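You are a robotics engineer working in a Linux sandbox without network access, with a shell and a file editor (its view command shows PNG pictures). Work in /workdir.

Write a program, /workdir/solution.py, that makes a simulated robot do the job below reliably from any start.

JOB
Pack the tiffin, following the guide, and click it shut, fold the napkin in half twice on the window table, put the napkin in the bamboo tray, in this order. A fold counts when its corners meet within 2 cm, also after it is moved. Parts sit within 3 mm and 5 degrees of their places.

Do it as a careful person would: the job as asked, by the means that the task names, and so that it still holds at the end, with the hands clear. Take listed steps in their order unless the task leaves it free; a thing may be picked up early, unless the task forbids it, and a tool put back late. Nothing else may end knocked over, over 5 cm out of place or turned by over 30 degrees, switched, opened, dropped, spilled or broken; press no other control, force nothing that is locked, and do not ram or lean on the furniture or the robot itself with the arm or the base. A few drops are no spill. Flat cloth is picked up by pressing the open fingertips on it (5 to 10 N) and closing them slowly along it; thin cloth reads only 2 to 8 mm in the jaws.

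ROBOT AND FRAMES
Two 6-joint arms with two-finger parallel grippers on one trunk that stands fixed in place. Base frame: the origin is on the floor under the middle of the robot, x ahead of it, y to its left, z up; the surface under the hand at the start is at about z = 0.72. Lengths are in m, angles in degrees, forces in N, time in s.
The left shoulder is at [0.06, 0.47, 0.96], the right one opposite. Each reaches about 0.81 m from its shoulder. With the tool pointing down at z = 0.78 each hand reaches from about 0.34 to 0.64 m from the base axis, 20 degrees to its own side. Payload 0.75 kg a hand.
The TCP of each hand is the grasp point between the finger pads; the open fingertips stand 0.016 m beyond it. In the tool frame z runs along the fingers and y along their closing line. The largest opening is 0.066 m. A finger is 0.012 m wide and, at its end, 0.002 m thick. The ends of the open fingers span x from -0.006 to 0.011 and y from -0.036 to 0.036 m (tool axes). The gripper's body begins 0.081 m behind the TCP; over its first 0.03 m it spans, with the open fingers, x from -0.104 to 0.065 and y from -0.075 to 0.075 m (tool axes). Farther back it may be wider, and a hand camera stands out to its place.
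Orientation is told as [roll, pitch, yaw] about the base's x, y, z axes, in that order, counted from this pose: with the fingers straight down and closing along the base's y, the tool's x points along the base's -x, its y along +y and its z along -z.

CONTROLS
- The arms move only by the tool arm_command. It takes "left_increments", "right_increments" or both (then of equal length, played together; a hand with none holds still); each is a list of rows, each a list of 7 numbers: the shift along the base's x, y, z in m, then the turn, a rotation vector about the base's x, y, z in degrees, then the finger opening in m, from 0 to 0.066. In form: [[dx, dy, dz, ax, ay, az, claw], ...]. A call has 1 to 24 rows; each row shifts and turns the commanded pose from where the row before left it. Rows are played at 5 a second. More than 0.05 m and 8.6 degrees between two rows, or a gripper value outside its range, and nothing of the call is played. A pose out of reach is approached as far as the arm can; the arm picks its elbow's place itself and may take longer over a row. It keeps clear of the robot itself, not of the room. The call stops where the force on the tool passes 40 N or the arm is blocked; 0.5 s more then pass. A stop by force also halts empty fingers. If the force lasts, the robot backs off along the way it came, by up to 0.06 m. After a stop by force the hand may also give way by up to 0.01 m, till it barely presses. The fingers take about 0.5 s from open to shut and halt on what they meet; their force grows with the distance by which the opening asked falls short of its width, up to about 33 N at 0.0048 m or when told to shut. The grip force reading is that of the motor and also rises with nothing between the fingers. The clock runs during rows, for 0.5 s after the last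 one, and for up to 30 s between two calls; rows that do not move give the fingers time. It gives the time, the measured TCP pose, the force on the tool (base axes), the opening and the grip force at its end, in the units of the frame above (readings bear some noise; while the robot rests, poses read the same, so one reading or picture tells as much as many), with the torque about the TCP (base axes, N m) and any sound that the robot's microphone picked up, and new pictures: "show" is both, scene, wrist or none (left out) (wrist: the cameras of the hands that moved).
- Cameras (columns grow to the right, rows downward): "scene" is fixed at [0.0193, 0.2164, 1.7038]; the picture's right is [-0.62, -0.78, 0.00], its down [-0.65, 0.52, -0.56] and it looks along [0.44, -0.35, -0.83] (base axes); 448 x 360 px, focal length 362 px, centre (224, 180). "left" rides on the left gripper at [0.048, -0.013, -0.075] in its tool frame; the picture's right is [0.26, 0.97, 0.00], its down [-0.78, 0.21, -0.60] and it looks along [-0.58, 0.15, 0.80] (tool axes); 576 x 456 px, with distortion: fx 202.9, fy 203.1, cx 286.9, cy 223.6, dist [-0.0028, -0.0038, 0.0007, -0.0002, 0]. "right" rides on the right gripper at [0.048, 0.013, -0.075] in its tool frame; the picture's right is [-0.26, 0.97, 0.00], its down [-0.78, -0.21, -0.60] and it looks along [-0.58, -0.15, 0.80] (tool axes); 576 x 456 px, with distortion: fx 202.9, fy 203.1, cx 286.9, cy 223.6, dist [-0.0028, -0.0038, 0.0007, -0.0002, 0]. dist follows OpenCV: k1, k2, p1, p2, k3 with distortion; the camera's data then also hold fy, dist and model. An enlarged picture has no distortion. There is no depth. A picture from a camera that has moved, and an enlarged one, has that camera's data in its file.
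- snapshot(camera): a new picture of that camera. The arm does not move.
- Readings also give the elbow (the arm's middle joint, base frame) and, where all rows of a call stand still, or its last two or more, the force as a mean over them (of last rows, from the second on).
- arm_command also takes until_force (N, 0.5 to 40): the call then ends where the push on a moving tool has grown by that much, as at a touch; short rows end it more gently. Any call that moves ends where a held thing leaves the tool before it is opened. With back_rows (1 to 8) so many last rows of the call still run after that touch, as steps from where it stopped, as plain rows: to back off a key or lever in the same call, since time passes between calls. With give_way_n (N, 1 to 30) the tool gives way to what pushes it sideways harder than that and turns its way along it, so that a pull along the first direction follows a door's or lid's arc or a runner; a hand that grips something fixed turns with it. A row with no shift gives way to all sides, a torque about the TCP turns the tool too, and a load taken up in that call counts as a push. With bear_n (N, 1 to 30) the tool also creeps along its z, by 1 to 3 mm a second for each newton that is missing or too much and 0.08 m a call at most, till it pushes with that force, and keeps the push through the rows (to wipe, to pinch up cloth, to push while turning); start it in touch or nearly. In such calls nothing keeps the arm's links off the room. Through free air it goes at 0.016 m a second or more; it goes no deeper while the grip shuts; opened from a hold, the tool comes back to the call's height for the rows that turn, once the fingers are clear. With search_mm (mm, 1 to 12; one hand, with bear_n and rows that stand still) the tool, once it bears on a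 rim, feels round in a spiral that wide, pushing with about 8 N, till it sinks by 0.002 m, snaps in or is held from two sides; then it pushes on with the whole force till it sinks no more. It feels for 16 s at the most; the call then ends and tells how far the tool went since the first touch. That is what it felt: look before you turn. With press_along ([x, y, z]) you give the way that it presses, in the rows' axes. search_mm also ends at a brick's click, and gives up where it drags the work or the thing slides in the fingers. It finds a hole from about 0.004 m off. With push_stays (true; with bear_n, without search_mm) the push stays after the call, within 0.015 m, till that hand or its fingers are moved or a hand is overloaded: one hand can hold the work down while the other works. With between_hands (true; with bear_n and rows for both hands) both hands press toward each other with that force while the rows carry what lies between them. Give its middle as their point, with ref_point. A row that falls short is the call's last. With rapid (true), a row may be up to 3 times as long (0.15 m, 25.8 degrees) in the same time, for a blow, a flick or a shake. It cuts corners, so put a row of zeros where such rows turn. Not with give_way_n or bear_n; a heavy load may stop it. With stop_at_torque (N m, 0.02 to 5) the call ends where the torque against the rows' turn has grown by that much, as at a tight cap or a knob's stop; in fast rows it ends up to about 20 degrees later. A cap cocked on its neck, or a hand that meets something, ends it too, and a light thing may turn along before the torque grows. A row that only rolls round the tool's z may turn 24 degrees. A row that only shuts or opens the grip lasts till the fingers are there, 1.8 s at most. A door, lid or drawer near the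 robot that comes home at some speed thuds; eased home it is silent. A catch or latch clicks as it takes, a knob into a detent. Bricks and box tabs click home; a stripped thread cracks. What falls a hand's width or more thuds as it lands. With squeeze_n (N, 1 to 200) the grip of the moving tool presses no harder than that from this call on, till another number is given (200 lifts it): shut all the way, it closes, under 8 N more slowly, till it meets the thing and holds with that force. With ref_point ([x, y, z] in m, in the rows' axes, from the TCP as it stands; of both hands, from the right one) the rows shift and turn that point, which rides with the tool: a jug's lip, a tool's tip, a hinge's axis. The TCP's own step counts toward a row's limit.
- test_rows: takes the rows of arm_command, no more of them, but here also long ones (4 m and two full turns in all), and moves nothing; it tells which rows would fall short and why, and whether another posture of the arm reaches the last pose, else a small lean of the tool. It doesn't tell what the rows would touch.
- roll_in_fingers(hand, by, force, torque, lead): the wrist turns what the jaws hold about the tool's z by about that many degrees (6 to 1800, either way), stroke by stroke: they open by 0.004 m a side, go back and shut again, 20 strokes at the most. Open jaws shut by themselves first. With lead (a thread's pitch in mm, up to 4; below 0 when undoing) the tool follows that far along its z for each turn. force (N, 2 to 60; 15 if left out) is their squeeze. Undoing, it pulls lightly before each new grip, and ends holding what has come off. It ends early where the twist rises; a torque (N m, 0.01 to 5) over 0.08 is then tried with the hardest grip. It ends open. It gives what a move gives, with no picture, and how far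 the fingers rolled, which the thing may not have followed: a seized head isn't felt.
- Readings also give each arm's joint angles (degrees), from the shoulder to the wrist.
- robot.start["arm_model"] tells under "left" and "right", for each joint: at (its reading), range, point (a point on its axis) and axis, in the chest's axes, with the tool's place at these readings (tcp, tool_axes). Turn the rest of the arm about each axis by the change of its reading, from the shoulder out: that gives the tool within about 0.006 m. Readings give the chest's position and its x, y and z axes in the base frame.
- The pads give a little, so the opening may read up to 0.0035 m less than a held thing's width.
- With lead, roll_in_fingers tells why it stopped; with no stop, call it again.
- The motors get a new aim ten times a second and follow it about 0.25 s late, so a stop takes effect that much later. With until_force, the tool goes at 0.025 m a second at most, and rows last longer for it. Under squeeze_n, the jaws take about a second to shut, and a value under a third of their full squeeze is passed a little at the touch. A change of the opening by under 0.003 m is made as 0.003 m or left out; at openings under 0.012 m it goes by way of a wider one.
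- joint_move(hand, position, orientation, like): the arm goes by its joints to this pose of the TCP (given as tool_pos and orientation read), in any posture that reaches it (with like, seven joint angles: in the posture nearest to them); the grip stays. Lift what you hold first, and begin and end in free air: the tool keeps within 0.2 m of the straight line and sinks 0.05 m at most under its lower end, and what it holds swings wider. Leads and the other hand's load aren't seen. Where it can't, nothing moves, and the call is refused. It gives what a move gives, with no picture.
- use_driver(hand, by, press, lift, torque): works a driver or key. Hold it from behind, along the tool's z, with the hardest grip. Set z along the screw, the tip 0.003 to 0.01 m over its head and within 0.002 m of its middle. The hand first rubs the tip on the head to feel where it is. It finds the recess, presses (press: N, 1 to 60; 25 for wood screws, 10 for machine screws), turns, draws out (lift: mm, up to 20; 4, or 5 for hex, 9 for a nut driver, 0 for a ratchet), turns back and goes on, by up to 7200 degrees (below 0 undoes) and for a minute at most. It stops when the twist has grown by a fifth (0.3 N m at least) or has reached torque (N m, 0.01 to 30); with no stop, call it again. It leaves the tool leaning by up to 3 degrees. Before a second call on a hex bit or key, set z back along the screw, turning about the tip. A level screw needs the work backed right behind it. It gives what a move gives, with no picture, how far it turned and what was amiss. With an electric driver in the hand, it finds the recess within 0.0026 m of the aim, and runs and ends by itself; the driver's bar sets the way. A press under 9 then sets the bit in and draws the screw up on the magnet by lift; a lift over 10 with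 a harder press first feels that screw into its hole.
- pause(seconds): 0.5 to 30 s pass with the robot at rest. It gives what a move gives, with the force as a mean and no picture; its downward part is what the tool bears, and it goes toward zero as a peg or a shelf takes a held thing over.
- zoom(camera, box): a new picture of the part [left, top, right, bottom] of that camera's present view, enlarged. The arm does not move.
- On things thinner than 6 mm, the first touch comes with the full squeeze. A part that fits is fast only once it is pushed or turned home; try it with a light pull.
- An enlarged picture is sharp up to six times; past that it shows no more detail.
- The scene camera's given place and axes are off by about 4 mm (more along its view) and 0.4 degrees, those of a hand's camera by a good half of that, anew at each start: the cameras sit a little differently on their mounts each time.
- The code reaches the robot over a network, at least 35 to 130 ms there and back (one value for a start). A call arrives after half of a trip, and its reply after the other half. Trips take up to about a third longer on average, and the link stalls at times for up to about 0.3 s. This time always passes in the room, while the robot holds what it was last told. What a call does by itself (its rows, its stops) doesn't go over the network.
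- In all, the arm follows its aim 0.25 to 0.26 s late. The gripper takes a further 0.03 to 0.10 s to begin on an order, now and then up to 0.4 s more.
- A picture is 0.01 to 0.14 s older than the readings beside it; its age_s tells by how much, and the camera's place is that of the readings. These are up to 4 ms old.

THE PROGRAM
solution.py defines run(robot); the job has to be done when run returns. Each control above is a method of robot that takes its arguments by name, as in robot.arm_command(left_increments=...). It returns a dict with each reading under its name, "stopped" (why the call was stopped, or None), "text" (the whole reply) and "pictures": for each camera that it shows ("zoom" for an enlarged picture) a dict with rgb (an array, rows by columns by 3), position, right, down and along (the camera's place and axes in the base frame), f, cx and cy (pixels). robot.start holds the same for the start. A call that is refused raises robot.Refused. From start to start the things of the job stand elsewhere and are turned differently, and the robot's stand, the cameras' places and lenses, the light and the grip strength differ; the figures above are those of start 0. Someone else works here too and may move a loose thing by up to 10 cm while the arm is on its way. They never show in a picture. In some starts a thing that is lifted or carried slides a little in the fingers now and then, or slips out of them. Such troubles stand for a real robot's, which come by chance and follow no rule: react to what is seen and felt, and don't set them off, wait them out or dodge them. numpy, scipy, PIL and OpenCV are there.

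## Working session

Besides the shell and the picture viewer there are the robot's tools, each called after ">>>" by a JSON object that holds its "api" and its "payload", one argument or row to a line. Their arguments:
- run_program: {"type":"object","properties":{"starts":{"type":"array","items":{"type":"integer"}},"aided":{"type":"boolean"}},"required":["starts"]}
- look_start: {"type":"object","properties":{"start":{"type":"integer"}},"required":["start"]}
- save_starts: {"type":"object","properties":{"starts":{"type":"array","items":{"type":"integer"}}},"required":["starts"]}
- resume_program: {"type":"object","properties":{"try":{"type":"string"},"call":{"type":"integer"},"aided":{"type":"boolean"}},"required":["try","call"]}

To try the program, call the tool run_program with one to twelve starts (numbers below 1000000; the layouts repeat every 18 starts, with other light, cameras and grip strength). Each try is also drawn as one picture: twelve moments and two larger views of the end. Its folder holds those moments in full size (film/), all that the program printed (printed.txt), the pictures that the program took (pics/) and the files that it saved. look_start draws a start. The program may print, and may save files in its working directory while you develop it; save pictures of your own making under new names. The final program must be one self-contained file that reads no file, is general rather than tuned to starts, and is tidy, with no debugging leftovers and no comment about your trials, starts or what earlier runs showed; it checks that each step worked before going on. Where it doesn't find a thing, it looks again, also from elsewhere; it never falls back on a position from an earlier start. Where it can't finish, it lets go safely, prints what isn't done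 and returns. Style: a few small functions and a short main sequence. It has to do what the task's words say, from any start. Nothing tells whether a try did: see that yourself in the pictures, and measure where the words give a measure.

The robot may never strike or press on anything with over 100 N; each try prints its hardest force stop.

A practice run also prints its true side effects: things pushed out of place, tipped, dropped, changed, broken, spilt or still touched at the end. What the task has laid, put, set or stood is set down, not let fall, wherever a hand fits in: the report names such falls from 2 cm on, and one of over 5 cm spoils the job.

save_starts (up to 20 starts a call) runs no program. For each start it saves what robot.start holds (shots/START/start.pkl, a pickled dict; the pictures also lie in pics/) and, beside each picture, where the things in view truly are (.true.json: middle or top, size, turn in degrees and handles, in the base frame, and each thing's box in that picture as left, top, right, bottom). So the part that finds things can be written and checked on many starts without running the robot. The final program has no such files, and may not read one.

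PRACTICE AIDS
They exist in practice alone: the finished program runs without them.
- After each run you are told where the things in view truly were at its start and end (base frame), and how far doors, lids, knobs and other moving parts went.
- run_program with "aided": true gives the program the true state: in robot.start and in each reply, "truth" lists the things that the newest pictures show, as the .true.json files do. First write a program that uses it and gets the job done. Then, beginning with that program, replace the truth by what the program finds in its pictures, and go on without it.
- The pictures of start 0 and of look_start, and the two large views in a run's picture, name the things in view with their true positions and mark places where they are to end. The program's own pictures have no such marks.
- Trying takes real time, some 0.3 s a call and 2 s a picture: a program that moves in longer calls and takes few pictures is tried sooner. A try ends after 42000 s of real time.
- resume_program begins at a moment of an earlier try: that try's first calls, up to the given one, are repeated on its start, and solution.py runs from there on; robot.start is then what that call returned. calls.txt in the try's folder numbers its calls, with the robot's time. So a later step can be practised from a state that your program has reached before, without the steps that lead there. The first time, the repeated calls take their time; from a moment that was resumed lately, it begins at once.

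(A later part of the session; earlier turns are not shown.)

```bash
cd /workdir && cat > an91.py <<'E'
exec(open('off.py').read())
import sys
def DEBUG(*a): pass
for folder in sys.argv[1:]:
    folder='runs/'+folder
    bench,V=final_bench(folder)
    _,W=final_views(folder,slice(7,200),A=bench.arm)
    out=[]; last=None
    for v in W:
        tip=v.from_tool(TIP)
        for tk,z in (('yellow tin',.776),('red tin',.815),('green tin',.861)):
            if abs(tip[2]-z-.056)<.004 and gap(tip,bench.board[:2]+[.1,.03])<.1:
                ts=bench.search(tk,[v],tip,.05,[],z-SHAPES[tk].height) or [Thing(tk,at(tip,z)).fit([v],reach=.01)]; t=ts[0]; t.fit_rim(v)
                if t.support>.3:
                    out.append('%s%s:%d,%d'%(v.tag[:3],tk[0],*np.round(1e3*t.pos[:2])))
                    if tk=='red tin': last=v,t
    print(folder,' '.join(out))
    if '246' in folder:
        v,t=last; Rm=turn(bench.board[2]*UP); ys=np.arange(-.04,.0401,.0005); xs=np.arange(-.025,.025,.001)
        g=t.pos+np.array([[Rm@[x,y,SHAPES['roti'].height+FLOOR-t.shape.height] for x in xs] for y in ys])
        p=sample(v.rgb,v.project(g)).sum(2).mean(1)
        print('dark seams at',[round(1e3*ys[m][p[m].argmin()],1) for m in (abs(ys+.0115)<.007,abs(ys-.0115)<.007)])
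E
./build.sh; OMP_NUM_THREADS=1 python3 an91.py 194_start242 194_start246 193_start228 193_start235; ./final.sh
```

```text
runs/194_start242 025y:528,-466 077r:531,-465 090r:531,-465 112r:530,-464 127r:531,-464 148r:531,-464 168r:531,-465 189r:531,-464 203r:531,-465 246g:534,-465 261g:534,-465 283g:533,-465 299g:533,-465 320g:532,-464 337g:533,-465 360g:533,-465 382g:533,-465 399g:533,-465 422g:532,-464 439g:533,-465 471g:527,-471 501g:519,-480 535g:513,-486 564g:513,-489 594g:514,-486 624g:517,-485 662g:518,-485
runs/194_start246 076r:542,-468 093r:543,-468 117r:544,-468 132r:543,-468 150r:544,-467 164r:543,-469 186r:544,-469 200r:544,-469 244g:545,-469 260g:545,-469 285g:544,-468 301g:545,-469 321g:544,-467 338g:545,-469 357g:545,-469 369g:545,-469 408g:545,-469 445g:542,-472 486g:545,-478 532g:544,-479
dark seams at [np.float64(-13.5), np.float64(10.5)]
runs/193_start228 025y:537,-468 072r:538,-467 088r:538,-467 113r:538,-467 124r:538,-467 145r:538,-467 159r:538,-468 181r:539,-467 193r:538,-467 237g:538,-466 250g:538,-466 283g:539,-467 304g:539,-466 324g:539,-466 345g:539,-467 358g:539,-467 376g:538,-466 395g:539,-467 428g:532,-470 464g:524,-474 491g:522,-474
runs/193_start235 021y:579,-412 061r:578,-412 074r:579,-412 098r:579,-411 114r:578,-411 137r:579,-411 154r:578,-411 176r:579,-411 186r:579,-412 233g:578,-411 246g:579,-411 288g:579,-411 312g:579,-410 334g:580,-411 362g:580,-411 376g:580,-411 403g:578,-411 419g:579,-411 461g:571,-418 491g:565,-422 521g:559,-426 558g:561,-425 594g:562,-426 640g:561,-427
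0
1865 solution.py
```

```bash
cd /workdir; P=runs/194_start242/pics; ls $P/*.png | sed 's/.*\///' | sort -n | awk -F_ '$1>=420 && $1<=540' | tr '\n' ' '; python3 mont.py 4 400 $(ls $P/*.png | sed 's/.*\///' | sort -n | awk -F_ -v p=$P '$1>=420 && $1<=540{print p"/"$0}'); cat src/20_arm.py; cat t76.py; cat t_tif.py; cat t74.py
```

```text
422_right.png 439_right.png 442_right.png 445_right.png 471_right.png 475_right.png 479_right.png 501_right.png 504_right.png 507_right.png 511_right.png 515_right.png 535_right.png 539_right.png 

# ---------------------------------------------------------------- arms

class Arm:
    """One arm. Poses are true ones: the readings corrected by the calibrated joint offsets."""
    JOINTS = [0, 1, 3, 4, 5, 6]
    FRICTION = np.radians([0.27, 0.60, 0.42, 0.12, 0.18, 0.22])   # command lead that starts a joint

    def __init__(self, robot, side):
        self.robot, self.side = robot, side
        model, chest = robot.start["arm_model"][side], np.array(robot.start["chest position"])
        self.zero = np.radians(model["at"])[self.JOINTS]
        self.limits = np.radians(model["range"])[self.JOINTS]
        self.points = np.array(model["point"])[self.JOINTS] + chest
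        self.axes = unit(np.array(model["axis"])[self.JOINTS])
        self.tcp = np.array(model["tcp"]) + chest
        self.tool = Rotation.from_matrix(np.transpose(model["tool_axes"])).as_matrix()
        self.shoulder = self.points[1]
        self.offsets, self.mount, self.lead = np.zeros(6), np.zeros(6), np.zeros(6)
        self.opening = OPEN
        self.read(robot.start)

    def forward(self, q):
        """Tool position, orientation and Jacobian at joint angles q."""
        rot, shift, axes, points = np.eye(3), np.zeros(3), [], []
        for axis, point, step in zip(self.axes, self.points, turn(self.axes * (q - self.zero)[:, None])):
            axes.append(rot @ axis)
            points.append(rot @ point + shift)
            shift, rot = rot @ (point - step @ point) + shift, rot @ step
        pos = rot @ self.tcp + shift
        return pos, rot @ self.tool, np.hstack([np.cross(axes, pos - points), axes]).T

    def inverse(self, pos, rot, q):
        for _ in range(30):
            p, r, jac = self.forward(q)
            error = np.r_[pos - p, turn_between(r, rot)]
            if np.abs(error).max() < 2e-5:
                return q
            step = np.linalg.solve(jac.T @ jac + 1e-5 * np.eye(6), jac.T @ error)
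            q = q + step / max(1.0, np.abs(step).max() / 0.4)
        return None

    def read(self, reply):
        self.reply = reply
        rot = Rotation.from_euler("xyz", reply[f"{self.side}_orientation"], degrees=True).as_matrix()
        q = np.radians(reply[f"{self.side}_joint angles"])[self.JOINTS]
        pos, model_rot, jac = self.forward(q)
        error = np.r_[reply[f"{self.side}_tool_pos"] - pos, turn_between(model_rot, rot @ DOWN_POSE)]
        weight = np.array([1, 1, 1, 0.1, 0.1, 0.1])
        self.q = q + np.linalg.lstsq(np.vstack([jac * weight[:, None], 0.1 * np.eye(6)]),
                                     np.r_[error * weight, np.zeros(6)], rcond=None)[0]
        self.width = reply[f"{self.side}_width"]

    @property
    def pos(self):
        return self.forward(self.q + self.offsets)[0]

    @property
    def rot(self):
        return self.forward(self.q + self.offsets)[1]

    @property
    def tip(self):
        """The middle between the fingertips."""
        return self.pos + self.rot @ TIP

    def spare(self, q):
        """How far the joints are from the ends of their ranges."""
        return (np.ptp(self.limits, axis=1) / 2 - np.abs(q - self.offsets - self.limits.mean(1))).min()

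    def trace(self, poses):
        """Joint readings along a list of poses, or None if the arm cannot follow them."""
        path = [self.q + self.offsets]
        for pos, rot in poses:
            path.append(self.inverse(pos, rot, path[-1]))
            if path[-1] is None or self.spare(path[-1]) < -0.15:
                return None
        return np.array(path[1:]) - self.offsets

    def line(self, pos, rot, step=0.03):
        """Poses on the straight way from here to a pose; the wrist rolls the way that its range allows."""
        p, r = self.pos, self.rot
        goal = self.posture(pos, rot)
        roll = 0.0 if goal is None else (goal - self.q - self.offsets)[5] * (self.axes[5] @ self.tool[:, 2])
        spin = turn_between(r @ turn(roll * UP), rot)
        angle = np.linalg.norm(spin + roll * r[:, 2]) if abs(roll) < 0.3 else np.linalg.norm(spin) + abs(roll)
        count = int(max(np.linalg.norm(pos - p) / step, angle / np.radians(7))) + 1
        return [(p + (pos - p) * k, turn(spin * k) @ r @ turn(roll * k * UP)) for k in np.arange(1, count + 1) / count]

    def posture(self, pos, rot, margin=0.03):
        """The joint angles, elbow up and wrist bent, that reach a pose with this much to spare; or None."""
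        q = np.array([0.0, 0.3, 1.5, 0.0, 1.2, 0.0])
        q[0] = self.axes[0, 2] * bearing(pos - 0.2 * rot[:, 2] - self.shoulder)
        _, near, jac = self.forward(q)
        q[5] = turn_between(near, rot) @ jac[3:, 5]
        q = self.inverse(pos, rot, q)
        if q is None:
            return None
        q[5] = wrap(q[5])
        return q if self.spare(q) > margin and q[4] > 0.09 else None

    def reaching(self, tip, rot, toward=None):
        """The pose with the fingertips at tip, leant from rot toward a bearing no more than the reach asks."""
        toward = bearing(tip - self.shoulder) if toward is None else toward
        for lean in np.arange(0, 1.0, 0.04):
            pose = tip_pose(tip, leaning(lean, toward) @ rot)
            q = self.posture(*pose, margin=0.1)
            if q is not None and q[2] > 0.7:
                return pose
        return tip_pose(tip, rot)

    def nearest(self, pos, rot):
        """This pose or, if it is all but out of reach, a leant one with the fingertips at the same place."""
        q = self.posture(pos, rot, 0.0)
        return (pos, rot) if q is not None and q[2] > 0.35 else self.reaching(pos + rot @ TIP, rot)

    def rows(self, path):
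        """Increments along a joint path, each joint led by its friction; and the last aim."""
        last, rows = self.q, []
        pos, rot, _ = self.forward(last + self.lead)
        for q in path:
            self.lead = np.clip(self.lead + 8 * (q - last), -self.FRICTION, self.FRICTION)
            p, r, _ = self.forward(q + self.lead)
            shift, spin = limited(p - pos, 0.049), limited(turn_between(rot, r), 0.148)
            rows.append([*shift, *np.degrees(spin), self.opening])
            last, pos, rot = q, pos + shift, turn(spin) @ rot
        return rows, last + self.lead

    def follow(self, poses, **options):
        return follow({self: poses}, **options)

    def move(self, pos, rot=None, step=0.03, within=None, **options):
        """Go straight to a pose; with `within`, correct until the TCP is about that near."""
        rot = self.rot if rot is None else rot
        self.follow(self.line(pos, rot, step), **options)
        for slack in np.linspace(1, 2, 12 if within else 0):
            if np.linalg.norm(self.pos - pos) < slack * within:
                break
            self.follow(self.line(pos, rot, step))
        return self.reply

    def grip(self, opening, rows=1, **options):
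        """Take the fingers to an opening in so many rows."""
        start, self.opening = min(self.width, OPEN), opening
        return play({self: [[0] * 6 + [w] for w in np.linspace(start, opening, rows + 1)[1:]]}, **options)


def play(rows, **options):
    """Play the rows of one arm, or of both at once; "short" tells after which row an arm fell short."""
    arms = list(rows)
    for first in range(0, len(rows[arms[0]]), 24):
        increments = {f"{arm.side}_increments": rows[arm][first:first + 24] for arm in arms}
        reply = arms[0].robot.arm_command(**increments, **options)
        short = re.search(r"out of reach.*?row (\d+)", reply["text"])
        reply["short"] = short and first + int(short[1])
        if reply["stopped"] or short:
            break
    for arm in arms:
        arm.read(reply)
    return reply


def follow(poses, **options):
    """Take one arm, or both in step, through closely spaced poses."""
    plans = {}
    for arm, way in poses.items():
        path = arm.trace(way)
        if path is None:
            raise Mishap(f"the {arm.side} arm cannot reach {np.round(way[-1][0], 3)}")
        plans[arm] = arm.rows(path)
    reply = play({arm: rows for arm, (rows, _) in plans.items()}, **options)
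    for arm, (_, aim) in plans.items():
        arm.lead = np.clip(aim - arm.q, -1.3 * arm.FRICTION, 1.3 * arm.FRICTION) * (not reply["stopped"] and not reply["short"])
    if reply["stopped"]:
        raise Mishap(reply["stopped"])
    if reply["short"] and len(poses) > 1 and any(np.linalg.norm(arm.pos - way[reply["short"] - 1][0]) > 0.015 for arm, way in poses.items()):
        raise Mishap("the hands cannot keep in step")
    if reply["short"] and reply["short"] < len(way):
        return follow({arm: way[reply["short"]:] for arm, way in poses.items()}, **options)
    return reply


def sweep(ways, step=0.02):
    """Take one arm, or both in step, through poses that may lie far apart."""
    last, poses = [(arm.pos, arm.rot) for arm in ways], {arm: [] for arm in ways}
    for goals in zip(*ways.values()):
        legs = [(pos, rot, goal[0] - pos, turn_between(rot, goal[1])) for (pos, rot), goal in zip(last, goals)]
        count = 1 + int(max(max(np.linalg.norm(shift) / step, np.linalg.norm(spin) / 0.11) for *_, shift, spin in legs))
        for arm, (pos, rot, shift, spin) in zip(ways, legs):
            poses[arm] += [(pos + shift * k, turn(spin * k) @ rot) for k in np.arange(1, count + 1) / count]
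        last = goals
    return follow(poses)


def settle(goals, within=0.002):
    """Bring one hand, or both, to rest at poses."""
    for _ in range(5):
        sweep({arm: [goal] for arm, goal in goals.items()})
        if all(np.linalg.norm(arm.pos - pos) < within for arm, (pos, _) in goals.items()):
            break
def run(robot):
    d=Dev(robot); R=d.R; park(d.L); G=[8]
    def rows(path,self=R):
        last, rows = self.q, []
        pos, rot, _ = self.forward(last + self.lead)
        for q in path:
            self.lead = np.clip(self.lead + G[0] * (q - last), -self.FRICTION, self.FRICTION)
            p, r, _ = self.forward(q + self.lead)
            shift, spin = limited(p - pos, 0.049), limited(turn_between(rot, r), 0.148)
            rows.append([*shift, *np.degrees(spin), self.opening])
            last, pos, rot = q, pos + shift, turn(spin) @ rot
        return rows, last + self.lead
    R.rows=rows
    def move(pos,rot,step,within,var):
        G[0]=8; R.follow(R.line(pos,rot,step))
        for k in range(6):
            if np.linalg.norm(R.pos-pos)<within: return k
            e=R.trace([(pos,rot)])[0]-R.q
            G[0]={'A':8,'B':(4,3,2,1,1,1)[k],'C':np.where(e*R.lead>0,8,1.0),'D':2,'E':1,'F':(8,2,1,1,.5,.5)[k]}[var]
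            R.follow(R.line(pos,rot,step))
        return 6
    for var in 'BCDEF':
        E=[];C=[]
        for x,y in [(.58,-.41),(.36,-.45),(.55,-.2),(.58,-.39),(.47,-.65),(.56,-.43)]:
            p=P(x,y,.9); rot=hand_pose(0); move(p+.03*UP,rot,.03,.002,var)
            for dz,w,st in((0,.001,.012),(-.012,.0008,.005)):
                C.append(move(p+dz*UP,rot,st,w,var)); E.append(np.linalg.norm(R.pos-p-dz*UP))
        print(var,''.join(map(str,C)),'mean %.2f max %.1f'%(1e3*np.mean(E),1e3*max(E)))
mm=lambda v,k=0:(np.array(v)*1e3).round(k).astype(float if k else int).tolist()
def nearest(d,t): return min(d.true(t.kind),key=lambda o:np.linalg.norm(d.thing(o).pos-t.pos))
def report(d,kinds=('red tin','roti','green tin','laddoo','lid')):
    y=np.array(d.true('yellow tin')[0]['centre']); Rm=turn(D(d.true('blue board')[0]['yaw']+90)*UP); out=[]
    for k in kinds:
        for o in d.true(k):
            e=(np.array(o['centre'])-y)@Rm
            if np.hypot(*e[:2])<.05: out.append('%s%s'%(k[:2],mm(e[:2] if k in('roti','laddoo') else e))+('y%d'%np.degrees(wrap(D(o['yaw']+90)-d.board[2],np.pi)) if k=='roti' else '')+('t%d'%o['tilt'] if o['tilt'] else ''))
    return ('Y%s '%mm(y[:2])+' '.join(out)).replace(', ',',')
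def tif_hooks(d,verbose=False):
    R=d.R; p=lambda *a:print(*[str(k).replace(', ',',') for k in a],end=' ')
    def dbg(tag,*a):
        if DRY: return
        if tag=='gripped': p(a[0].thing.kind,'y%d l%d'%(np.degrees(bearing(-R.rot[:,0])),np.degrees(np.arccos(-R.rot[2,2]))),'t=%.0f'%R.reply['t'])
        if tag=='held': h=a[0]; p('held',mm(h.pos-TIP),'%.1f'%a[1].support,'t%d'%nearest(d,a[1])['tilt'])
        if tag=='confirm' and (a[1].support<.55 or gap(a[0].pos,a[1].pos)>.006): p('<%s %.2f moved %d>'%(a[0].kind,a[1].support,1e3*gap(a[0].pos,a[1].pos)))
        if tag=='down': p('dn',mm(R.pos-a[1]))
        if tag=='over':
            d.look(); o=nearest(d,Thing(a[0].thing.kind,a[1])); e=(np.array(o['centre'])-d.true('yellow tin')[0]['centre'])@turn(D(d.true('blue board')[0]['yaw']+90)*UP); p(mm(e[:2]))
        if verbose and tag in('down','open') and a[0].thing.kind=='laddoo': d.look(); o=nearest(d,Thing('laddoo',R.tip)); e=(np.array(o['centre'])-d.true('yellow tin')[0]['centre'])@turn(D(d.true('blue board')[0]['yaw']+90)*UP); p(mm(e),'t%d'%o['tilt'])
        if tag=='press' and 'heard' in R.reply['text']: p('snap',a[0])
        if tag=='inspect':
            t=a[0]; print('seen',*[mm(((k.pos-t[0].pos)@turn(d.board[2]*UP))[:2]) for k in t[1:]],report(d,[t[-1].kind]))
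    globals().update(DEBUG=dbg,nap=lambda *a:None); hook(d)
def stock(d):
    if DRY:
        tb=d.true('blue board')[0]; d.board=np.r_[tb['centre'][:2],D(tb['yaw']+90)]; Thing.fit=lambda s,*a,**k:s; Hold.firm=lambda s:True; Bench.confirm=lambda *a:True; globals()['still_there']=lambda *a:True
        B=Bench(d.R,d.board); B.things=[d.thing(o) for o in d.T if o['name'] in NAME]; inner=press_home; globals()['press_home']=lambda *a:inner(*a) or True
        for t in B.things: t.pos[2]=max(t.pos[2],TABLE_Z+t.shape.height)
        inner2=take
        def tk(B,t,p,r,w,**k): print('[%s %d w%d y%d l%d]'%(t.kind[:2],1e3*room(B,t,(p,r),w),w*1e3,np.degrees(bearing(-r[:,0])),np.degrees(np.arccos(min(1,-r[2,2])))),end=' '); return inner2(B,t,p,r,w,**k)
        globals()['take']=tk
        if os.environ.get('MOVE'): B.all('yellow tin')[0].pos[:2]+=eval(os.environ['MOVE'])
        return B
    B,d.V=take_stock(d.R); d.board=B.board
    for e in d.log: e['tag']='survey'
    print('stock err',mm(max(gap(t.pos,d.thing(nearest(d,t)).pos) for t in B.things))); return B
def run(robot):
    d=Dev(robot); L,R=d.L,d.R; tif_hooks(d); Z={}
    def errs(kind):
        y=np.array(d.true('red tin' if kind=='roti' else 'green tin')[0]['centre']); Rm=turn(D(d.true('blue board')[0]['yaw']+90)*UP)
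        return [e[:2] for o in d.true(kind) if np.hypot(*(e:=(np.array(o['centre'])-y)@Rm)[:2])<.05]
    def quiet(tag,*a):
        if DRY: return
        if tag=='gripped' and a[0].thing.small: print('S' if a[0].thing.pos[2]>.77 else a[0].thing.kind[:2],end=''); Z['f']=a[0].thing
        if tag=='gripped': Z['k']=k={'lid':'laddoo','green tin':'roti'}.get(a[0].thing.kind); k and print('\n',a[0].thing.kind,end=' ')
        if tag=='press' and 'heard' in R.reply['text']: print('snap%d'%a[0],end=' ')
        if Z.get('k') and tag in('over','down','open'):
            k=Z['k']; d.T=[o for o in d.T if k not in o['name']]; d.look(); E=errs(k); d.scene(); E=max(E,errs(k),key=len); S=np.array(LADDOO_SLOTS if k=='laddoo' else ROTI_SLOTS)[:,:2]
            y=np.array(d.true('yellow tin')[0]['centre'])
            if tag=='over': Z['y']=y; print('al',mm((d.true(a[0].thing.kind)[0]['centre']-y)[:2]),end=' ')
            elif tag=='open': print('Y',mm((y-Z['y'])[:2]),end=' ')
            msg=''.join('%d%s'%(i,mm(e-k)) for i,k in enumerate(S) for e in E if gap(e,k)<.015).replace(' ','')
            if msg and msg!=Z.get('msg'): print(tag,msg,end=' '); Z['msg']=msg
        if tag=='inspect' and 'f' in Z and Z['f'] in a[0]:
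            f=Z.pop('f'); seen=((f.pos-a[0][0].pos)@turn(d.board[2]*UP))[:2]; S=np.array(ROTI_SLOTS if f.kind=='roti' else LADDOO_SLOTS)[:,:2]; sl=min(S,key=lambda k:gap(k,seen)); E=errs(f.kind); t=min(E,key=lambda e:gap(e,seen))
            print(('%s=%s'%(mm(seen-sl),mm(t-sl))).replace(' ',''),end=' '); Z[f.kind]=mm([min(gap(e,k) for k in S) for e in E],1)
    globals().update(DEBUG=quiet)
    try:
        park(L); bench=stock(d) if DRY else take_stock(R)[0]; d.board=bench.board
        pack_tiffin(bench)
    except Trouble as e: print('TROUBLE',e)
    print('\n t=%.0f'%R.reply['t'],Z.get('roti'),Z.get('laddoo')); d.log=[]; d.save(); retire(R)
```

View /workdir/v/a.png

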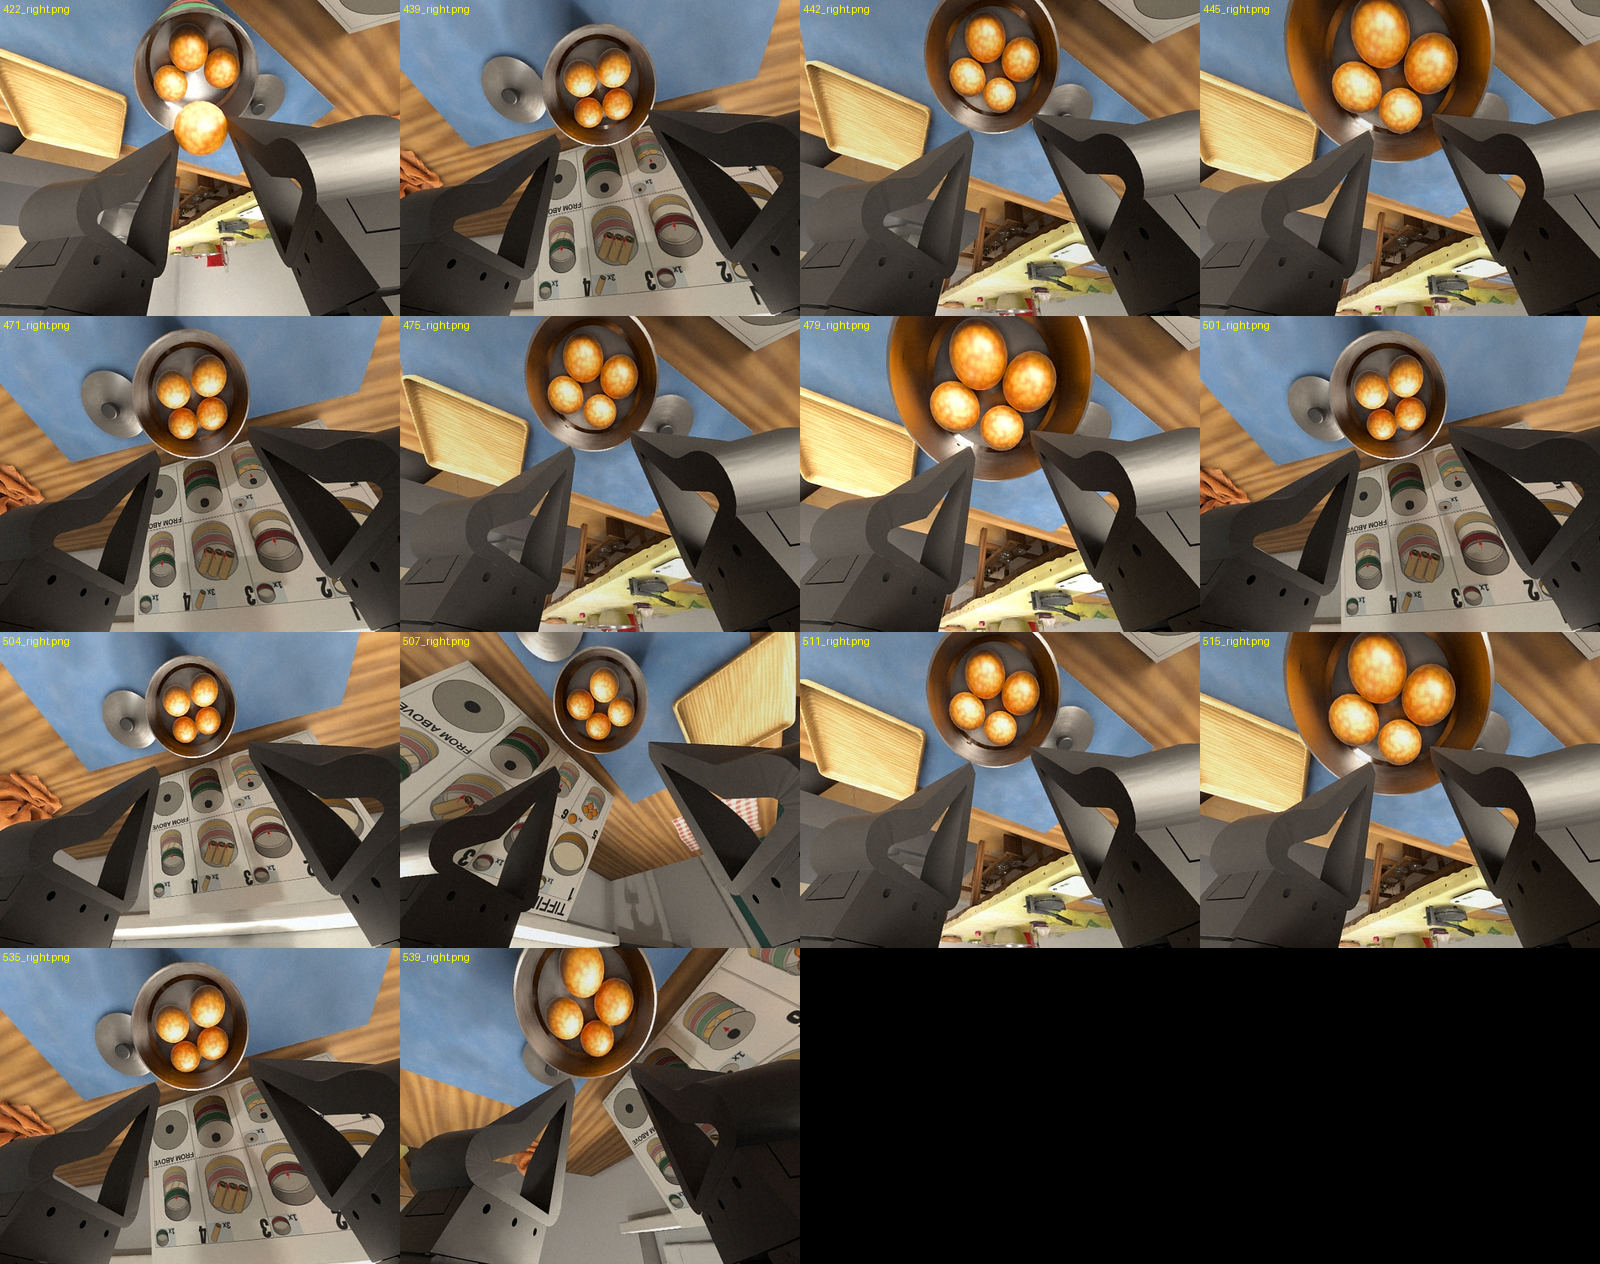

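```bash
cd /workdir && cat t_common.py; cat t_h.py | head -40; cat build.sh final.sh; ./build.sh; OMP_NUM_THREADS=1 python3 mkstate.py 194_start242; python3 - <<'E'
import glob
P=sorted(int(f.split('/')[-1].split('_')[0]) for f in glob.glob('runs/194_start242/pics/*.png'))
P=[p for p in P if p>0]
S=[l.split()[0] for l in open('runs/194_start242/calls.txt') if 'snapshot' in l]
print(len(P),len(S)); print([(p,s) for p,s in zip(P,S) if 420<p<540])
E
```

```text
import pickle, os
np.set_printoptions(suppress=True,precision=3,linewidth=200)
NAME={'laddoo sweet':'laddoo','roti roll':'roti','red tiffin tin':'red tin','green tiffin tin':'green tin','yellow rice tin':'yellow tin','tiffin lid':'lid','bamboo tray':'tray'}
D=np.radians
class Dev:
    def __init__(s,robot,state=None):
        s.robot=robot; s.T=[]; s.log=[]; s.last=''
        if hasattr(robot,'arm_command'):
            inner=robot.arm_command
            def logged(**o):
                r=inner(**o); odd=[l for l in r['text'].split('\n') if l.strip() and not l.startswith(('left_','right_','chest','t:','heard: snap','left joints allow','right joints allow','stops so far'))]
                if odd and odd[0][:25]!=s.last and 'joint 2 at its end' not in odd[0]: print('  !! t=%.1f'%r['t'],[l[:110] for l in odd])
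                s.last=odd[0][:25] if odd else s.last
                return r
            robot.arm_command=logged
        if state:
            st=pickle.load(open(state,'rb')); now=robot.start; robot.start=dict(now,arm_model=st['model']); s.T=st['T']; s.board=st['board']
        s.R,s.L=Arm(robot,'right'),Arm(robot,'left'); s.note(robot.start)
        if state: s.R.offsets,s.R.mount=st['R']; s.L.offsets,s.L.mount=st['L']; s.R.opening=st.get('opening',OPEN)
    def note(s,r):
        new=r.get('truth',[]); s.T=[o for o in s.T if o['name'] not in [n['name'] for n in new]]+new
    def look(s,arm=None,tag=''):
        arm=arm or s.R; r=s.robot.snapshot(camera=arm.side); s.note(r); s.log.append(dict(tag=tag,side=arm.side,q=arm.q.copy(),width=arm.width,pic=r['pictures'][arm.side],truth=r.get('truth'))); return View(r['pictures'][arm.side],arm)
    def scene(s,P=None,half=0.1):
        if P is None: r=s.robot.snapshot(camera='scene')
        else:
            s.sv=v=View(s.robot.snapshot(camera='scene')['pictures']['scene']) if not hasattr(s,'sv') else s.sv; u=v.project(np.array(P)); h=half*v.f/np.linalg.norm(v.pos-P)
            r=s.robot.zoom(camera='scene',box=[max(0,u[0]-h*1.25),max(0,u[1]-h),min(448,u[0]+h*1.25),min(360,u[1]+h)])
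        s.note(r); return r
    def true(s,name): return [o for o in s.T if name in (NAME.get(o['name']),o['name']) and o['name']!='tray']
    def show(s,name): print('   truth',name,[(o['centre'],o.get('yaw'),o.get('tilt')) for o in s.true(name)])
    def thing(s,o):
        tb=s.true('blue board')[0]; k=NAME[o['name']]
        p=on_board(s.board,(at(o['centre'],0)-at(tb['centre'],0))@turn(D(tb['yaw']+90)*UP)); p[2]=o['foot_top_z'][0]+SHAPES[k].height
        return Thing(k,p,D(o['yaw']+90))
    def calib(s):
        R=s.R; b=find_board([View(s.robot.start['pictures']['scene'])]); V=[]
        for dx,dy,z,yaw,lean,w in [(0.02,0.17,0.98,0,-15,.066),(0.02,-0.12,0.98,0,-15,.04),(-0.03,-0.12,0.92,-70,0,.066),(-0.03,-0.02,0.92,-100,0,.04),(-0.05,0.05,0.92,80,0,.066),(0.02,0.2,0.9,20,0,.04)]:
            R.opening=w; R.move(at(b[:2]+[dx,dy],z),hand_pose(D(yaw),D(lean),D(yaw))); V.append(s.look(tag='survey'))
        s.board=calibrate(V,b); s.V=V
    def st(s,tag='',arm=None):
        A=arm or s.R; r=A.reply; print(tag,'pos',(A.pos*1e3).round(1),'tilt',np.degrees(A.rot[:2,2]).round(1),'F',A.force,'w',A.width,'gf',r[A.side+'_grip_force'],r['stopped'],[l for l in r['text'].split('\n') if not l.startswith(('left','right','chest','t:'))])
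    def save(s):
        pickle.dump(dict(model=s.robot.start['arm_model'],T=s.T,board=s.board if hasattr(s,'board') else None,R=(s.R.offsets,s.R.mount),L=(s.L.offsets,s.L.mount),log=s.log,opening=s.R.opening),open('state.pkl','wb'))
def corners(d):
    return np.array(d.true('napkin')[0]['own_corners'])
def nap(d,tag=''):
    if not d.true('napkin'): return
    o=d.true('napkin')[0]; print('   nap',tag,(np.array(o['own_corners'])*1e3).round().astype(int).tolist(),o['top_z'],o['lies_open'])
def calibL(d):
    L,R=d.L,d.R; V=list(d.V)
    for x,y,z,yaw in [(0.36,0.0,0.9,-90),(0.36,0.04,0.92,40)]:
        R.move(*R.reaching(np.array([x,y,z]),hand_pose(D(yaw)))); V.append(d.look(R,tag='right'))
    R.move(np.array([.3,-.42,.95]),hand_pose(0))
    for x,y,z,yaw,lean,w in [(0.36,0.02,0.96,-90,0,.066),(0.45,0.06,0.9,-120,0,.04),(0.33,-0.06,0.92,-50,15,.066),(0.33,0.08,0.95,0,0,.04),(0.38,0.12,0.86,70,0,.066)]:
        L.opening=w; L.move(np.array([x,y,z]),hand_pose(D(yaw),D(lean),D(yaw))); V.append(d.look(L,tag='left'))
    d.board=calibrate(V,d.board)
def mine(d,p):
    tb=d.true('blue board')[0]; p=np.array(p,float)
    return on_board(d.board,(p-at(tb['centre'],0))@turn(D(tb['yaw']+90)*UP))

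def P(x,y,z): return np.array([x,y,z],float)
X,Y=P(1,0,0),P(0,1,0)
def shot(d,tag,pic=True):
    if pic: d.scene(P(.38,-.05,.75),.25)
    nap(d,tag); print('     L',(d.L.tip*1e3).round(),d.L.width,'R',(d.R.tip*1e3).round(),d.R.width,d.L.reply['stopped'] or d.R.reply['stopped'] or '')
def hook(d):
    def look(arm):
        v=d.look(arm); nap(d); return v
    globals()['look']=look
DRY=bool(os.environ.get('DRY'))
def hooks(d):
    L,R=d.L,d.R; d.ims=[]; d.stage=1; m=lambda v:str((np.array(v)*1e3).round().astype(int).tolist()).replace(' ',''); p=lambda *a:print(*a,end=' ')
    def add(im,tag):
        im=cv2.resize(im[...,::-1].clip(0,255).astype(np.uint8),(280,224)); cv2.putText(im,tag,(3,14),0,.5,(255,0,0),2); d.ims.append(im); n=(len(d.ims)+4)//5
        cv2.imwrite('m.png',np.vstack([np.hstack((d.ims+[d.ims[0]*0]*5)[5*i:5*i+5]) for i in range(n)]))
    def cam(A,tag): add(d.look(A,tag).rgb[20:360,75:500],tag)
    def pic(tag,h=.12): add(d.scene(at(corners(d).mean(0),.74),h)['pictures']['zoom']['rgb'],tag)
    def mx(): c=corners(d); return round(1e3*max(np.linalg.norm(u-q) for u in c for q in c))
    def pairs(way):
        c=corners(d); B=np.array([heading(way),heading(way+np.pi/2)]); i=np.argsort(c@heading(way)); a,b=sorted(i[:2]),sorted(i[2:]); d.order=(a,b)
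        return m([B@(c[a[1]]-c[a[0]]),B@(c[b[1]]-c[b[0]])])
    def four(way):
        c=corners(d); B=np.array([heading(way),heading(way+np.pi/2),UP]); a,b=getattr(d,'order',([0,3],[1,2])); return m((c[a]-c[b].mean(0))@B.T)
    def dbg(tag,*a):
        if DRY:
            if tag in('face','back','far','set','up','folded','mishap','passed','laid','stowed'): print(tag,*['%s %s q%s l%d'%(A.side[0],m(A.tip),np.degrees(A.q).round().astype(int),np.degrees(np.arccos(-A.rot[2,2]))) for A in (L,R)],a if tag=='mishap' else '')
            return
        if tag=='survey': return p('box',*([m(a[0].middle[:2]),round(np.degrees(a[0].angle))] if d.stage!=2 else []),m(a[0].sides))
        if tag=='hover': return np.linalg.norm(list(a[0].values()))>.008 and p('hov',m([v[:2] for v in a[0].values()]))
        if tag=='pressed': return p(''.join('%s%+.0f'%(A.side[0],v*1e3) for A,v in a[0].items()))
        if tag=='shut': return p('w',*['%.1f'%(A.width*1e3) for A in a[0]])
        if tag=='level': return 0 and p('~'+''.join('%s%+.1f/%+.1f'%(A.side[0],np.degrees(v),np.degrees(A.rot[2,1]-v)) for A,v in zip(*a)))
        if tag=='gathered': return p('<%s%+.0f,%.0f,n%d>'%(a[0].side[0],(a[1]+a[2])/2*1e3,(.032+a[2]-a[1])*1e3,a[3]))
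        if tag=='see': return (cam(a[1],a[0]),p(a[0],'M%d'%mx())) if len(a)>1 else None
        if tag=='hang': d.look(L); c=corners(d); return p('hang',m([c[1,2]-c[2,2],c[0,2]-c[3,2]]))
        if tag=='table': return p('table',m(a[0][1]),'%.1f %.0f'%(np.degrees(a[1]),a[2]))
        if tag=='slid': return p('slid',m(a[0][:2]))
        if tag=='face': cam(L,tag); c=corners(d); return p('face %.1f'%(L.width*1e3),'M%d'%mx() if d.stage>2 else m([(L.tip-mine(d,u))@L.rot[:,2] for u in c if gap(u,L.tip)<.08]))
        if tag=='passed': cam(R,tag); return p('passed %.1f'%(R.width*1e3),'M%d'%mx())
        if tag=='laid': cam(R,tag); return p('laid M%d'%mx())
        if tag=='stowed': d.look(R); pic('tray',.16); return print('TRAY',four(a[0]),'MAX',mx(),m((np.array(d.true('napkin')[0]['centre'])-d.true('bamboo tray')[0]['centre'])),d.true('napkin')[0]['lies_open'],'t=%.0f'%R.reply['t'])
        if tag=='in tray': return print('in tray',m(a[0].sides),m(a[1][:2]))
        if tag=='back': return p('back',pairs(a[1]))
        if tag=='drawn': return p('d%+.0f'%(a[0]*1e3))
        if tag=='end': return p('end',m(a[0]))
        if tag=='far': c=corners(d); d.k=c[:,2].argsort()[:2]; d.c=c[d.k].mean(0); return p('far',m(a[0][:2]),round(np.degrees(a[1])),'d%.0f'%((a[0]-L.tip)@heading(a[1])*1e3))
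        if tag=='set': cam(L,tag); return p('moved',m((corners(d)[d.k].mean(0)-d.c)[:2]),'b%.0f'%np.degrees(-L.rot[:,2]@heading(a[1])),'set',four(a[1]))
        if tag=='up': a[0] is L and cam(L,tag); return a[0] is L and p('up',four(a[1]))
        if tag=='folded': d.stage=3; cam(L,tag); return print('\n  F2',four(a[1]),'MAX',mx())
        if tag=='raised': cam(R,tag); return p('w%.1f'%(R.width*1e3),*([four(np.pi/2)] if d.stage==3 else []))
#!/bin/bash
# usage: build.sh [tail]   (default: src/90_main.py)
cd /workdir; cat src/[1-8]*.py > lib.py; cat lib.py ${1:-src/90_main.py} > solution.py; python3 -m py_compile solution.py
#!/bin/bash
cd /workdir; cat src/[1-9]*.py | grep -v '^ *DEBUG(' > solution.py; python3 -m py_compile solution.py; python3 -m pyflakes solution.py 2>/dev/null; grep -c DEBUG solution.py; wc -l solution.py
[ 0.435 -0.497 -0.009] [[-1.2  0.2 -0.6  1.8  1.8 -0.9]
 [ 0.3 -0.3  0.1 -0.5 -1.5 -3.8]]
[0.408 0.096 0.72 ] [0.258 0.259] 1.2131109498492105
[0.433 0.077 0.72 ] [0.186 0.342] -162.2724807204399
111 111
[(422, '381'), (439, '397'), (442, '400'), (445, '403'), (471, '428'), (475, '431'), (479, '435'), (501, '456'), (504, '459'), (507, '462'), (511, '466'), (515, '470'), (535, '489'), (539, '493')]
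```

```bash
cd /workdir && cat > t83.py <<'E'
def run(robot):
    d=Dev(robot,'/workdir/runs/'+open('/workdir/from.txt').read().strip()+'/state.pkl'); R=d.R; globals().update(DEBUG=lambda *a:None); R.opening=OPEN
    d.look(); B=Bench(R,d.board); B.things=[d.thing(o) for k in('green tin','laddoo','lid') for o in d.true(k)]
    (tin,)=B.all('green tin'); foods=B.contents(tin); inspect(B,tin,foods[0])
    slots={min(foods,key=lambda f:gap(f.pos,place(B,f,tin,s))):s for s in LADDOO_SLOTS}
    inner=play; last=[None]
    def watched(rows,**o):
        r=inner(rows,**o)
        if R.tip[2]<tin.pos[2]+.02:
            d.look(); g=d.thing(d.true('green tin')[0]).pos
            pts=R.pos+hand_points(R.width)[0]@R.rot.T; low=pts[pts[:,2]<g[2]+.002]
            print('tip',mm(R.tip-tin.pos),'w',mm(R.width),'y%d l%d'%(np.degrees(bearing(-R.rot[:,0])),np.degrees(np.arccos(-R.rot[2,2]))),'tin',mm(g-tin.pos,1),'wall',mm(RIM_LINE-max([gap(p,g) for p in low]+[0])),'heard' in r['text'])
        return r
    globals()['play']=watched
    for k in range(2):
        print([mm((f.pos-place(B,f,tin,s))[:2],1) for f,s in slots.items()])
        if arrange(B,tin,slots): break
    print([mm((f.pos-place(B,f,tin,s))[:2],1) for f,s in slots.items()])
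E
echo 194_start242 > from.txt; cat t_common.py t_h.py t_tif.py t83.py > t.py; ./build.sh t.py
```

```text
(no output)
```

>>> {"api": "resume_program", "payload": {
  "try": "194_start242",
  "call": 397,
  "aided": true
}}

```text
start 242: the program ran to its end; ended at 498 s after 49 calls; force stops 0; side effects: none; picture: runs/195_start242/film.png
truly, at the start (base frame, m): yellow rice tin middle [0.53, -0.465, 0.752], turned -90.0 degrees; roti roll middle [0.286, -0.484, 0.739], turned 3.0 degrees; roti roll middle [0.354, -0.465, 0.739], turned 0.0 degrees; roti roll middle [0.414, -0.465, 0.739], turned 0.0 degrees; laddoo sweet middle [0.456, -0.22, 0.747], turned -20.0 degrees; laddoo sweet middle [0.501, -0.33, 0.747], turned -90.0 degrees; laddoo sweet middle [0.566, -0.212, 0.747], turned 37.0 degrees; laddoo sweet middle [0.534, -0.274, 0.747], turned 172.0 degrees; red tiffin tin middle [0.335, -0.602, 0.752], turned -90.0 degrees; green tiffin tin middle [0.42, -0.728, 0.755], turned -90.0 degrees; tiffin lid middle [0.52, -0.615, 0.744], turned -90.0 degrees; napkin middle [0.399, 0.097, 0.72], its own corners [[0.26, 0.229, 0.721], [0.266, -0.031, 0.721], [0.529, -0.029, 0.721], [0.523, 0.231, 0.722]], 100% lying open; window table top [0.605, -0.45, 0.72], turned -90.0 degrees; tray top [0.314, -0.304, 0.733], turned -88.0 degrees; bamboo tray middle [0.314, -0.304, 0.739], turned -88.0 degrees; blue board middle [0.435, -0.49, 0.724], turned -90.0 degrees
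truly, at the end (base frame, m): yellow rice tin middle [0.531, -0.465, 0.752], turned -89.0 degrees; roti roll middle [0.532, -0.489, 0.783], turned -89.0 degrees; roti roll middle [0.532, -0.466, 0.783], turned -89.0 degrees; laddoo sweet middle [0.512, -0.445, 0.831], turned 84.0 degrees; laddoo sweet middle [0.552, -0.484, 0.831], turned -62.0 degrees; laddoo sweet middle [0.513, -0.484, 0.831], turned -123.0 degrees; laddoo sweet middle [0.55, -0.446, 0.831], turned -163.0 degrees; red tiffin tin middle [0.531, -0.465, 0.792], turned -85.0 degrees; green tiffin tin middle [0.531, -0.465, 0.835], turned -87.0 degrees; tiffin lid middle [0.52, -0.615, 0.744], turned -90.0 degrees; napkin middle [0.399, 0.097, 0.72], its own corners [[0.26, 0.229, 0.721], [0.266, -0.031, 0.721], [0.529, -0.029, 0.721], [0.523, 0.231, 0.722]], 100% lying open; tray top [0.314, -0.304, 0.733], turned -88.0 degrees; tiffin guide middle [0.749, -0.443, 0.853], turned -85.0 degrees; blue board middle [0.435, -0.49, 0.724], turned -90.0 degrees; bamboo tray middle [0.314, -0.304, 0.739], turned -88.0 degrees
[[1.4, 0.3], [0.6, 1.3], [-0.1, -0.9], [1.4, 2.3]]
tip [-19, -16, 0] w 45 y-134 l5 tin [1.8, -3.5, 0.1] wall 12 False
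tip [-19, -18, 0] w 45 y-134 l5 tin [1.8, -3.5, 0.1] wall 13 False
tip [-21, -16, -18] w 45 y-133 l5 tin [1.8, -3.5, 0.1] wall 4 False
tip [-22, -18, -19] w 45 y-134 l5 tin [1.8, -3.5, 0.1] wall 3 False
tip [-21, -18, -18] w 45 y-134 l5 tin [1.8, -3.5, 0.1] wall 4 False
tip [-20, -18, -27] w 45 y-134 l5 tin [1.8, -3.5, 0.1] wall 3 False
tip [-21, -17, -29] w 44 y-134 l5 tin [0.8, -3.5, 0.1] wall 3 False
tip [-22, -17, -31] w 36 y-134 l5 tin [0.8, -3.5, 0.1] wall 3 False
tip [-22, -19, -30] w 36 y-134 l5 tin [0.8, -3.5, 0.1] wall 3 False
tip [-22, -19, -30] w 36 y-133 l5 tin [0.8, -3.5, 0.1] wall 3 False
tip [-22, -19, -30] w 36 y-134 l5 tin [0.8, -3.5, 0.1] wall 3 False
tip [-22, -20, -31] w 36 y-134 l5 tin [0.8, -3.5, 0.1] wall 3 False
tip [-22, -20, -30] w 36 y-134 l5 tin [0.8, -3.5, 0.1] wall 2 False
tip [-23, -20, -30] w 36 y-134 l5 tin [0.8, -3.5, 0.1] wall 2 False
tip [-22, -20, -31] w 36 y-134 l5 tin [0.8, -3.5, 0.1] wall 2 False
tip [-22, -19, -30] w 42 y-133 l5 tin [-0.2, -4.5, 0.1] wall 2 False
[[1.4, 1.0], [0.1, 0.7], [-0.6, -0.6], [1.7, 0.2]]
[[1.4, 1.0], [0.1, 0.7], [-0.6, -0.6], [1.7, 0.2]]
```

```bash
cd /workdir && sed -n 396,492p runs/194_start242/calls.txt | awk '{printf "%s:%.1f%s ", $1, $2-p, ($4=="snapshot"?"S\n":""); p=$2}'; grep -n "RIM_LINE\|LADDOO_RADIUS\|TIN_RADIUS" src/*.py | head; cat > an92.py <<'E'
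exec(open('off.py').read())
import sys
def DEBUG(*a): pass
for folder,lo,hi in (('194_start242',420,670),('194_start246',350,540),('193_start228',370,500),('193_start235',400,650)):
    folder='runs/'+folder
    bench,V=final_bench(folder)
    _,W=final_views(folder,slice(7,200),A=bench.arm); print(folder)
    for v in W:
        if lo<int(v.tag[:3])<hi:
            tip=v.from_tool(TIP)
            if tip[2]<.88: print(v.tag,(tip*1e3).round(),'y%d l%d'%(np.degrees(bearing(-v.tool[:,0])),np.degrees(np.arccos(-v.tool[2,2]))))
E
OMP_NUM_THREADS=1 python3 an92.py
```

```text
396:460.9 397:0.1S
 398:4.9 399:0.8 400:0.1S
 401:1.1 402:0.7 403:0.1S
 404:1.1 405:1.2 406:0.8 407:0.8 408:0.8 409:0.7 410:1.7 411:0.8 412:0.8 413:0.8 414:0.8 415:0.8 416:0.8 417:0.9 418:0.8 419:0.8 420:0.8 421:1.1 422:2.2 423:1.0 424:4.6 425:0.8 426:0.8 427:0.8 428:0.1S
 429:4.8 430:1.0 431:0.1S
 432:1.1 433:0.8 434:0.8 435:0.0S
 436:1.1 437:1.2 438:0.8 439:0.8 440:0.7 441:0.9 442:1.2 443:0.8 444:0.9 445:0.8 446:0.8 447:0.8 448:0.8 449:1.2 450:2.2 451:1.0 452:4.8 453:0.8 454:0.8 455:0.8 456:0.1S
 457:1.2 458:0.8 459:0.1S
 460:2.6 461:0.8 462:0.1S
 463:5.8 464:1.8 465:0.9 466:0.1S
 467:1.0 468:0.8 469:0.8 470:0.1S
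 471:1.0 472:1.2 473:0.8 474:0.9 475:1.3 476:0.8 477:0.8 478:0.8 479:0.8 480:0.8 481:1.2 482:2.2 483:0.9 484:4.7 485:0.9 486:0.8 487:0.8 488:0.8 489:0.1S
 490:3.0 491:0.8 492:0.8 src/50_things.py:10:TIN_RADIUS, RIM_LINE, LADDOO_RADIUS, TRAY_HALF = 0.056, 0.0546, 0.0185, 0.095
src/50_things.py:13:LADDOO = np.vstack([ring(LADDOO_RADIUS * np.cos(a), LADDOO_RADIUS * np.sin(a), 40) for a in np.linspace(-1.1, 1.5, 20)])
src/50_things.py:15:WALL, SPOT, STRIPE = ring(TIN_RADIUS, -0.018), ring(0.005, 0, 6), ring(0.004, 0, 18) * [6, 1, 1]
src/50_things.py:23:    "yellow tin": Shape(1, ring(TIN_RADIUS), 0.046, 0, (0, 0), TIN_RADIUS, WALL, (0.11, 0.18)),
src/50_things.py:24:    "red tin": Shape(1, ring(TIN_RADIUS), 0.046, 0, (0, 0), TIN_RADIUS, WALL, (0.34, 0)),
src/50_things.py:25:    "green tin": Shape(1, ring(TIN_RADIUS), 0.052, 0, (0, 0), TIN_RADIUS, WALL, (-0.21, 0.1)),
src/50_things.py:26:    "lid": Shape(1, ring(TIN_RADIUS), 0.009, 0.022, (0, 0), TIN_RADIUS, ring(0.035, 0.002, 12), (0.01, 0.01)),
src/50_things.py:28:    "laddoo": Shape(4, LADDOO, 0.0168, 0.014, (0, 0), LADDOO_RADIUS, SPOT, (0.14, 0.19)),
src/50_things.py:99:        spokes, radii = ring(1, 0, 90), RIM_LINE + np.arange(-24, 25) * 0.00025
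src/50_things.py:104:        beyond = radii[7 + crest.argmax(1)] - RIM_LINE
runs/194_start242
445_right [ 513. -482.  859.] y-136 l1
479_right [ 508. -486.  858.] y-137 l1
515_right [ 500. -497.  858.] y-135 l1
543_right [ 534. -500.  859.] y-40 l9
572_right [ 496. -466.  858.] y134 l15
601_right [ 532. -465.  859.] y46 l5
628_right [ 517. -615.  820.] y-89 l0
630_right [ 515. -615.  771.] y-89 l0
runs/194_start246
374_right [ 561. -220.  820.] y26 l16
378_right [ 570. -216.  771.] y26 l17
417_right [ 527. -486.  859.] y-133 l5
462_right [ 561. -488.  858.] y-41 l9
499_right [ 527. -615.  819.] y-89 l0
503_right [ 528. -615.  772.] y-89 l0
runs/193_start228
407_right [ 517. -486.  859.] y-132 l1
444_right [ 512. -490.  858.] y-133 l5
471_right [ 508. -454.  859.] y131 l10
496_right [ 524. -617.  823.] y0 l0
498_right [ 524. -618.  774.] y0 l0
runs/193_start235
437_right [ 562. -431.  860.] y-132 l1
467_right [ 552. -434.  859.] y-134 l0
498_right [ 547. -441.  859.] y-133 l1
537_right [ 577. -409.  858.] y45 l5
566_right [ 581. -444.  859.] y-43 l10
602_right [ 570. -559.  821.] y-82 l0
606_right [ 571. -561.  774.] y-81 l0
```

```bash
cd /workdir && python3 - <<'E'
s=open('t83.py').read()
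s=s.replace("    inner=play;","    ig=inner_grasp\n    def forced(bench,food,tin):\n        o=bearing(food.pos-tin.pos); return *tip_pose(food.pos+.002*heading(o)+.001*UP,hand_pose(o,float(open('/workdir/var.txt').read()),o)),.043\n    globals()['inner_grasp']=forced\n    inner=play;")
s=s.replace("R.tip[2]<tin.pos[2]+.02","R.tip[2]<tin.pos[2]+.04").replace("range(2)","range(1)")
open('t83.py','w').write(s)
E
echo 0.02 > var.txt; cat t_common.py t_h.py t_tif.py t83.py > t.py; ./build.sh t.py
```

```text
(no output)
```

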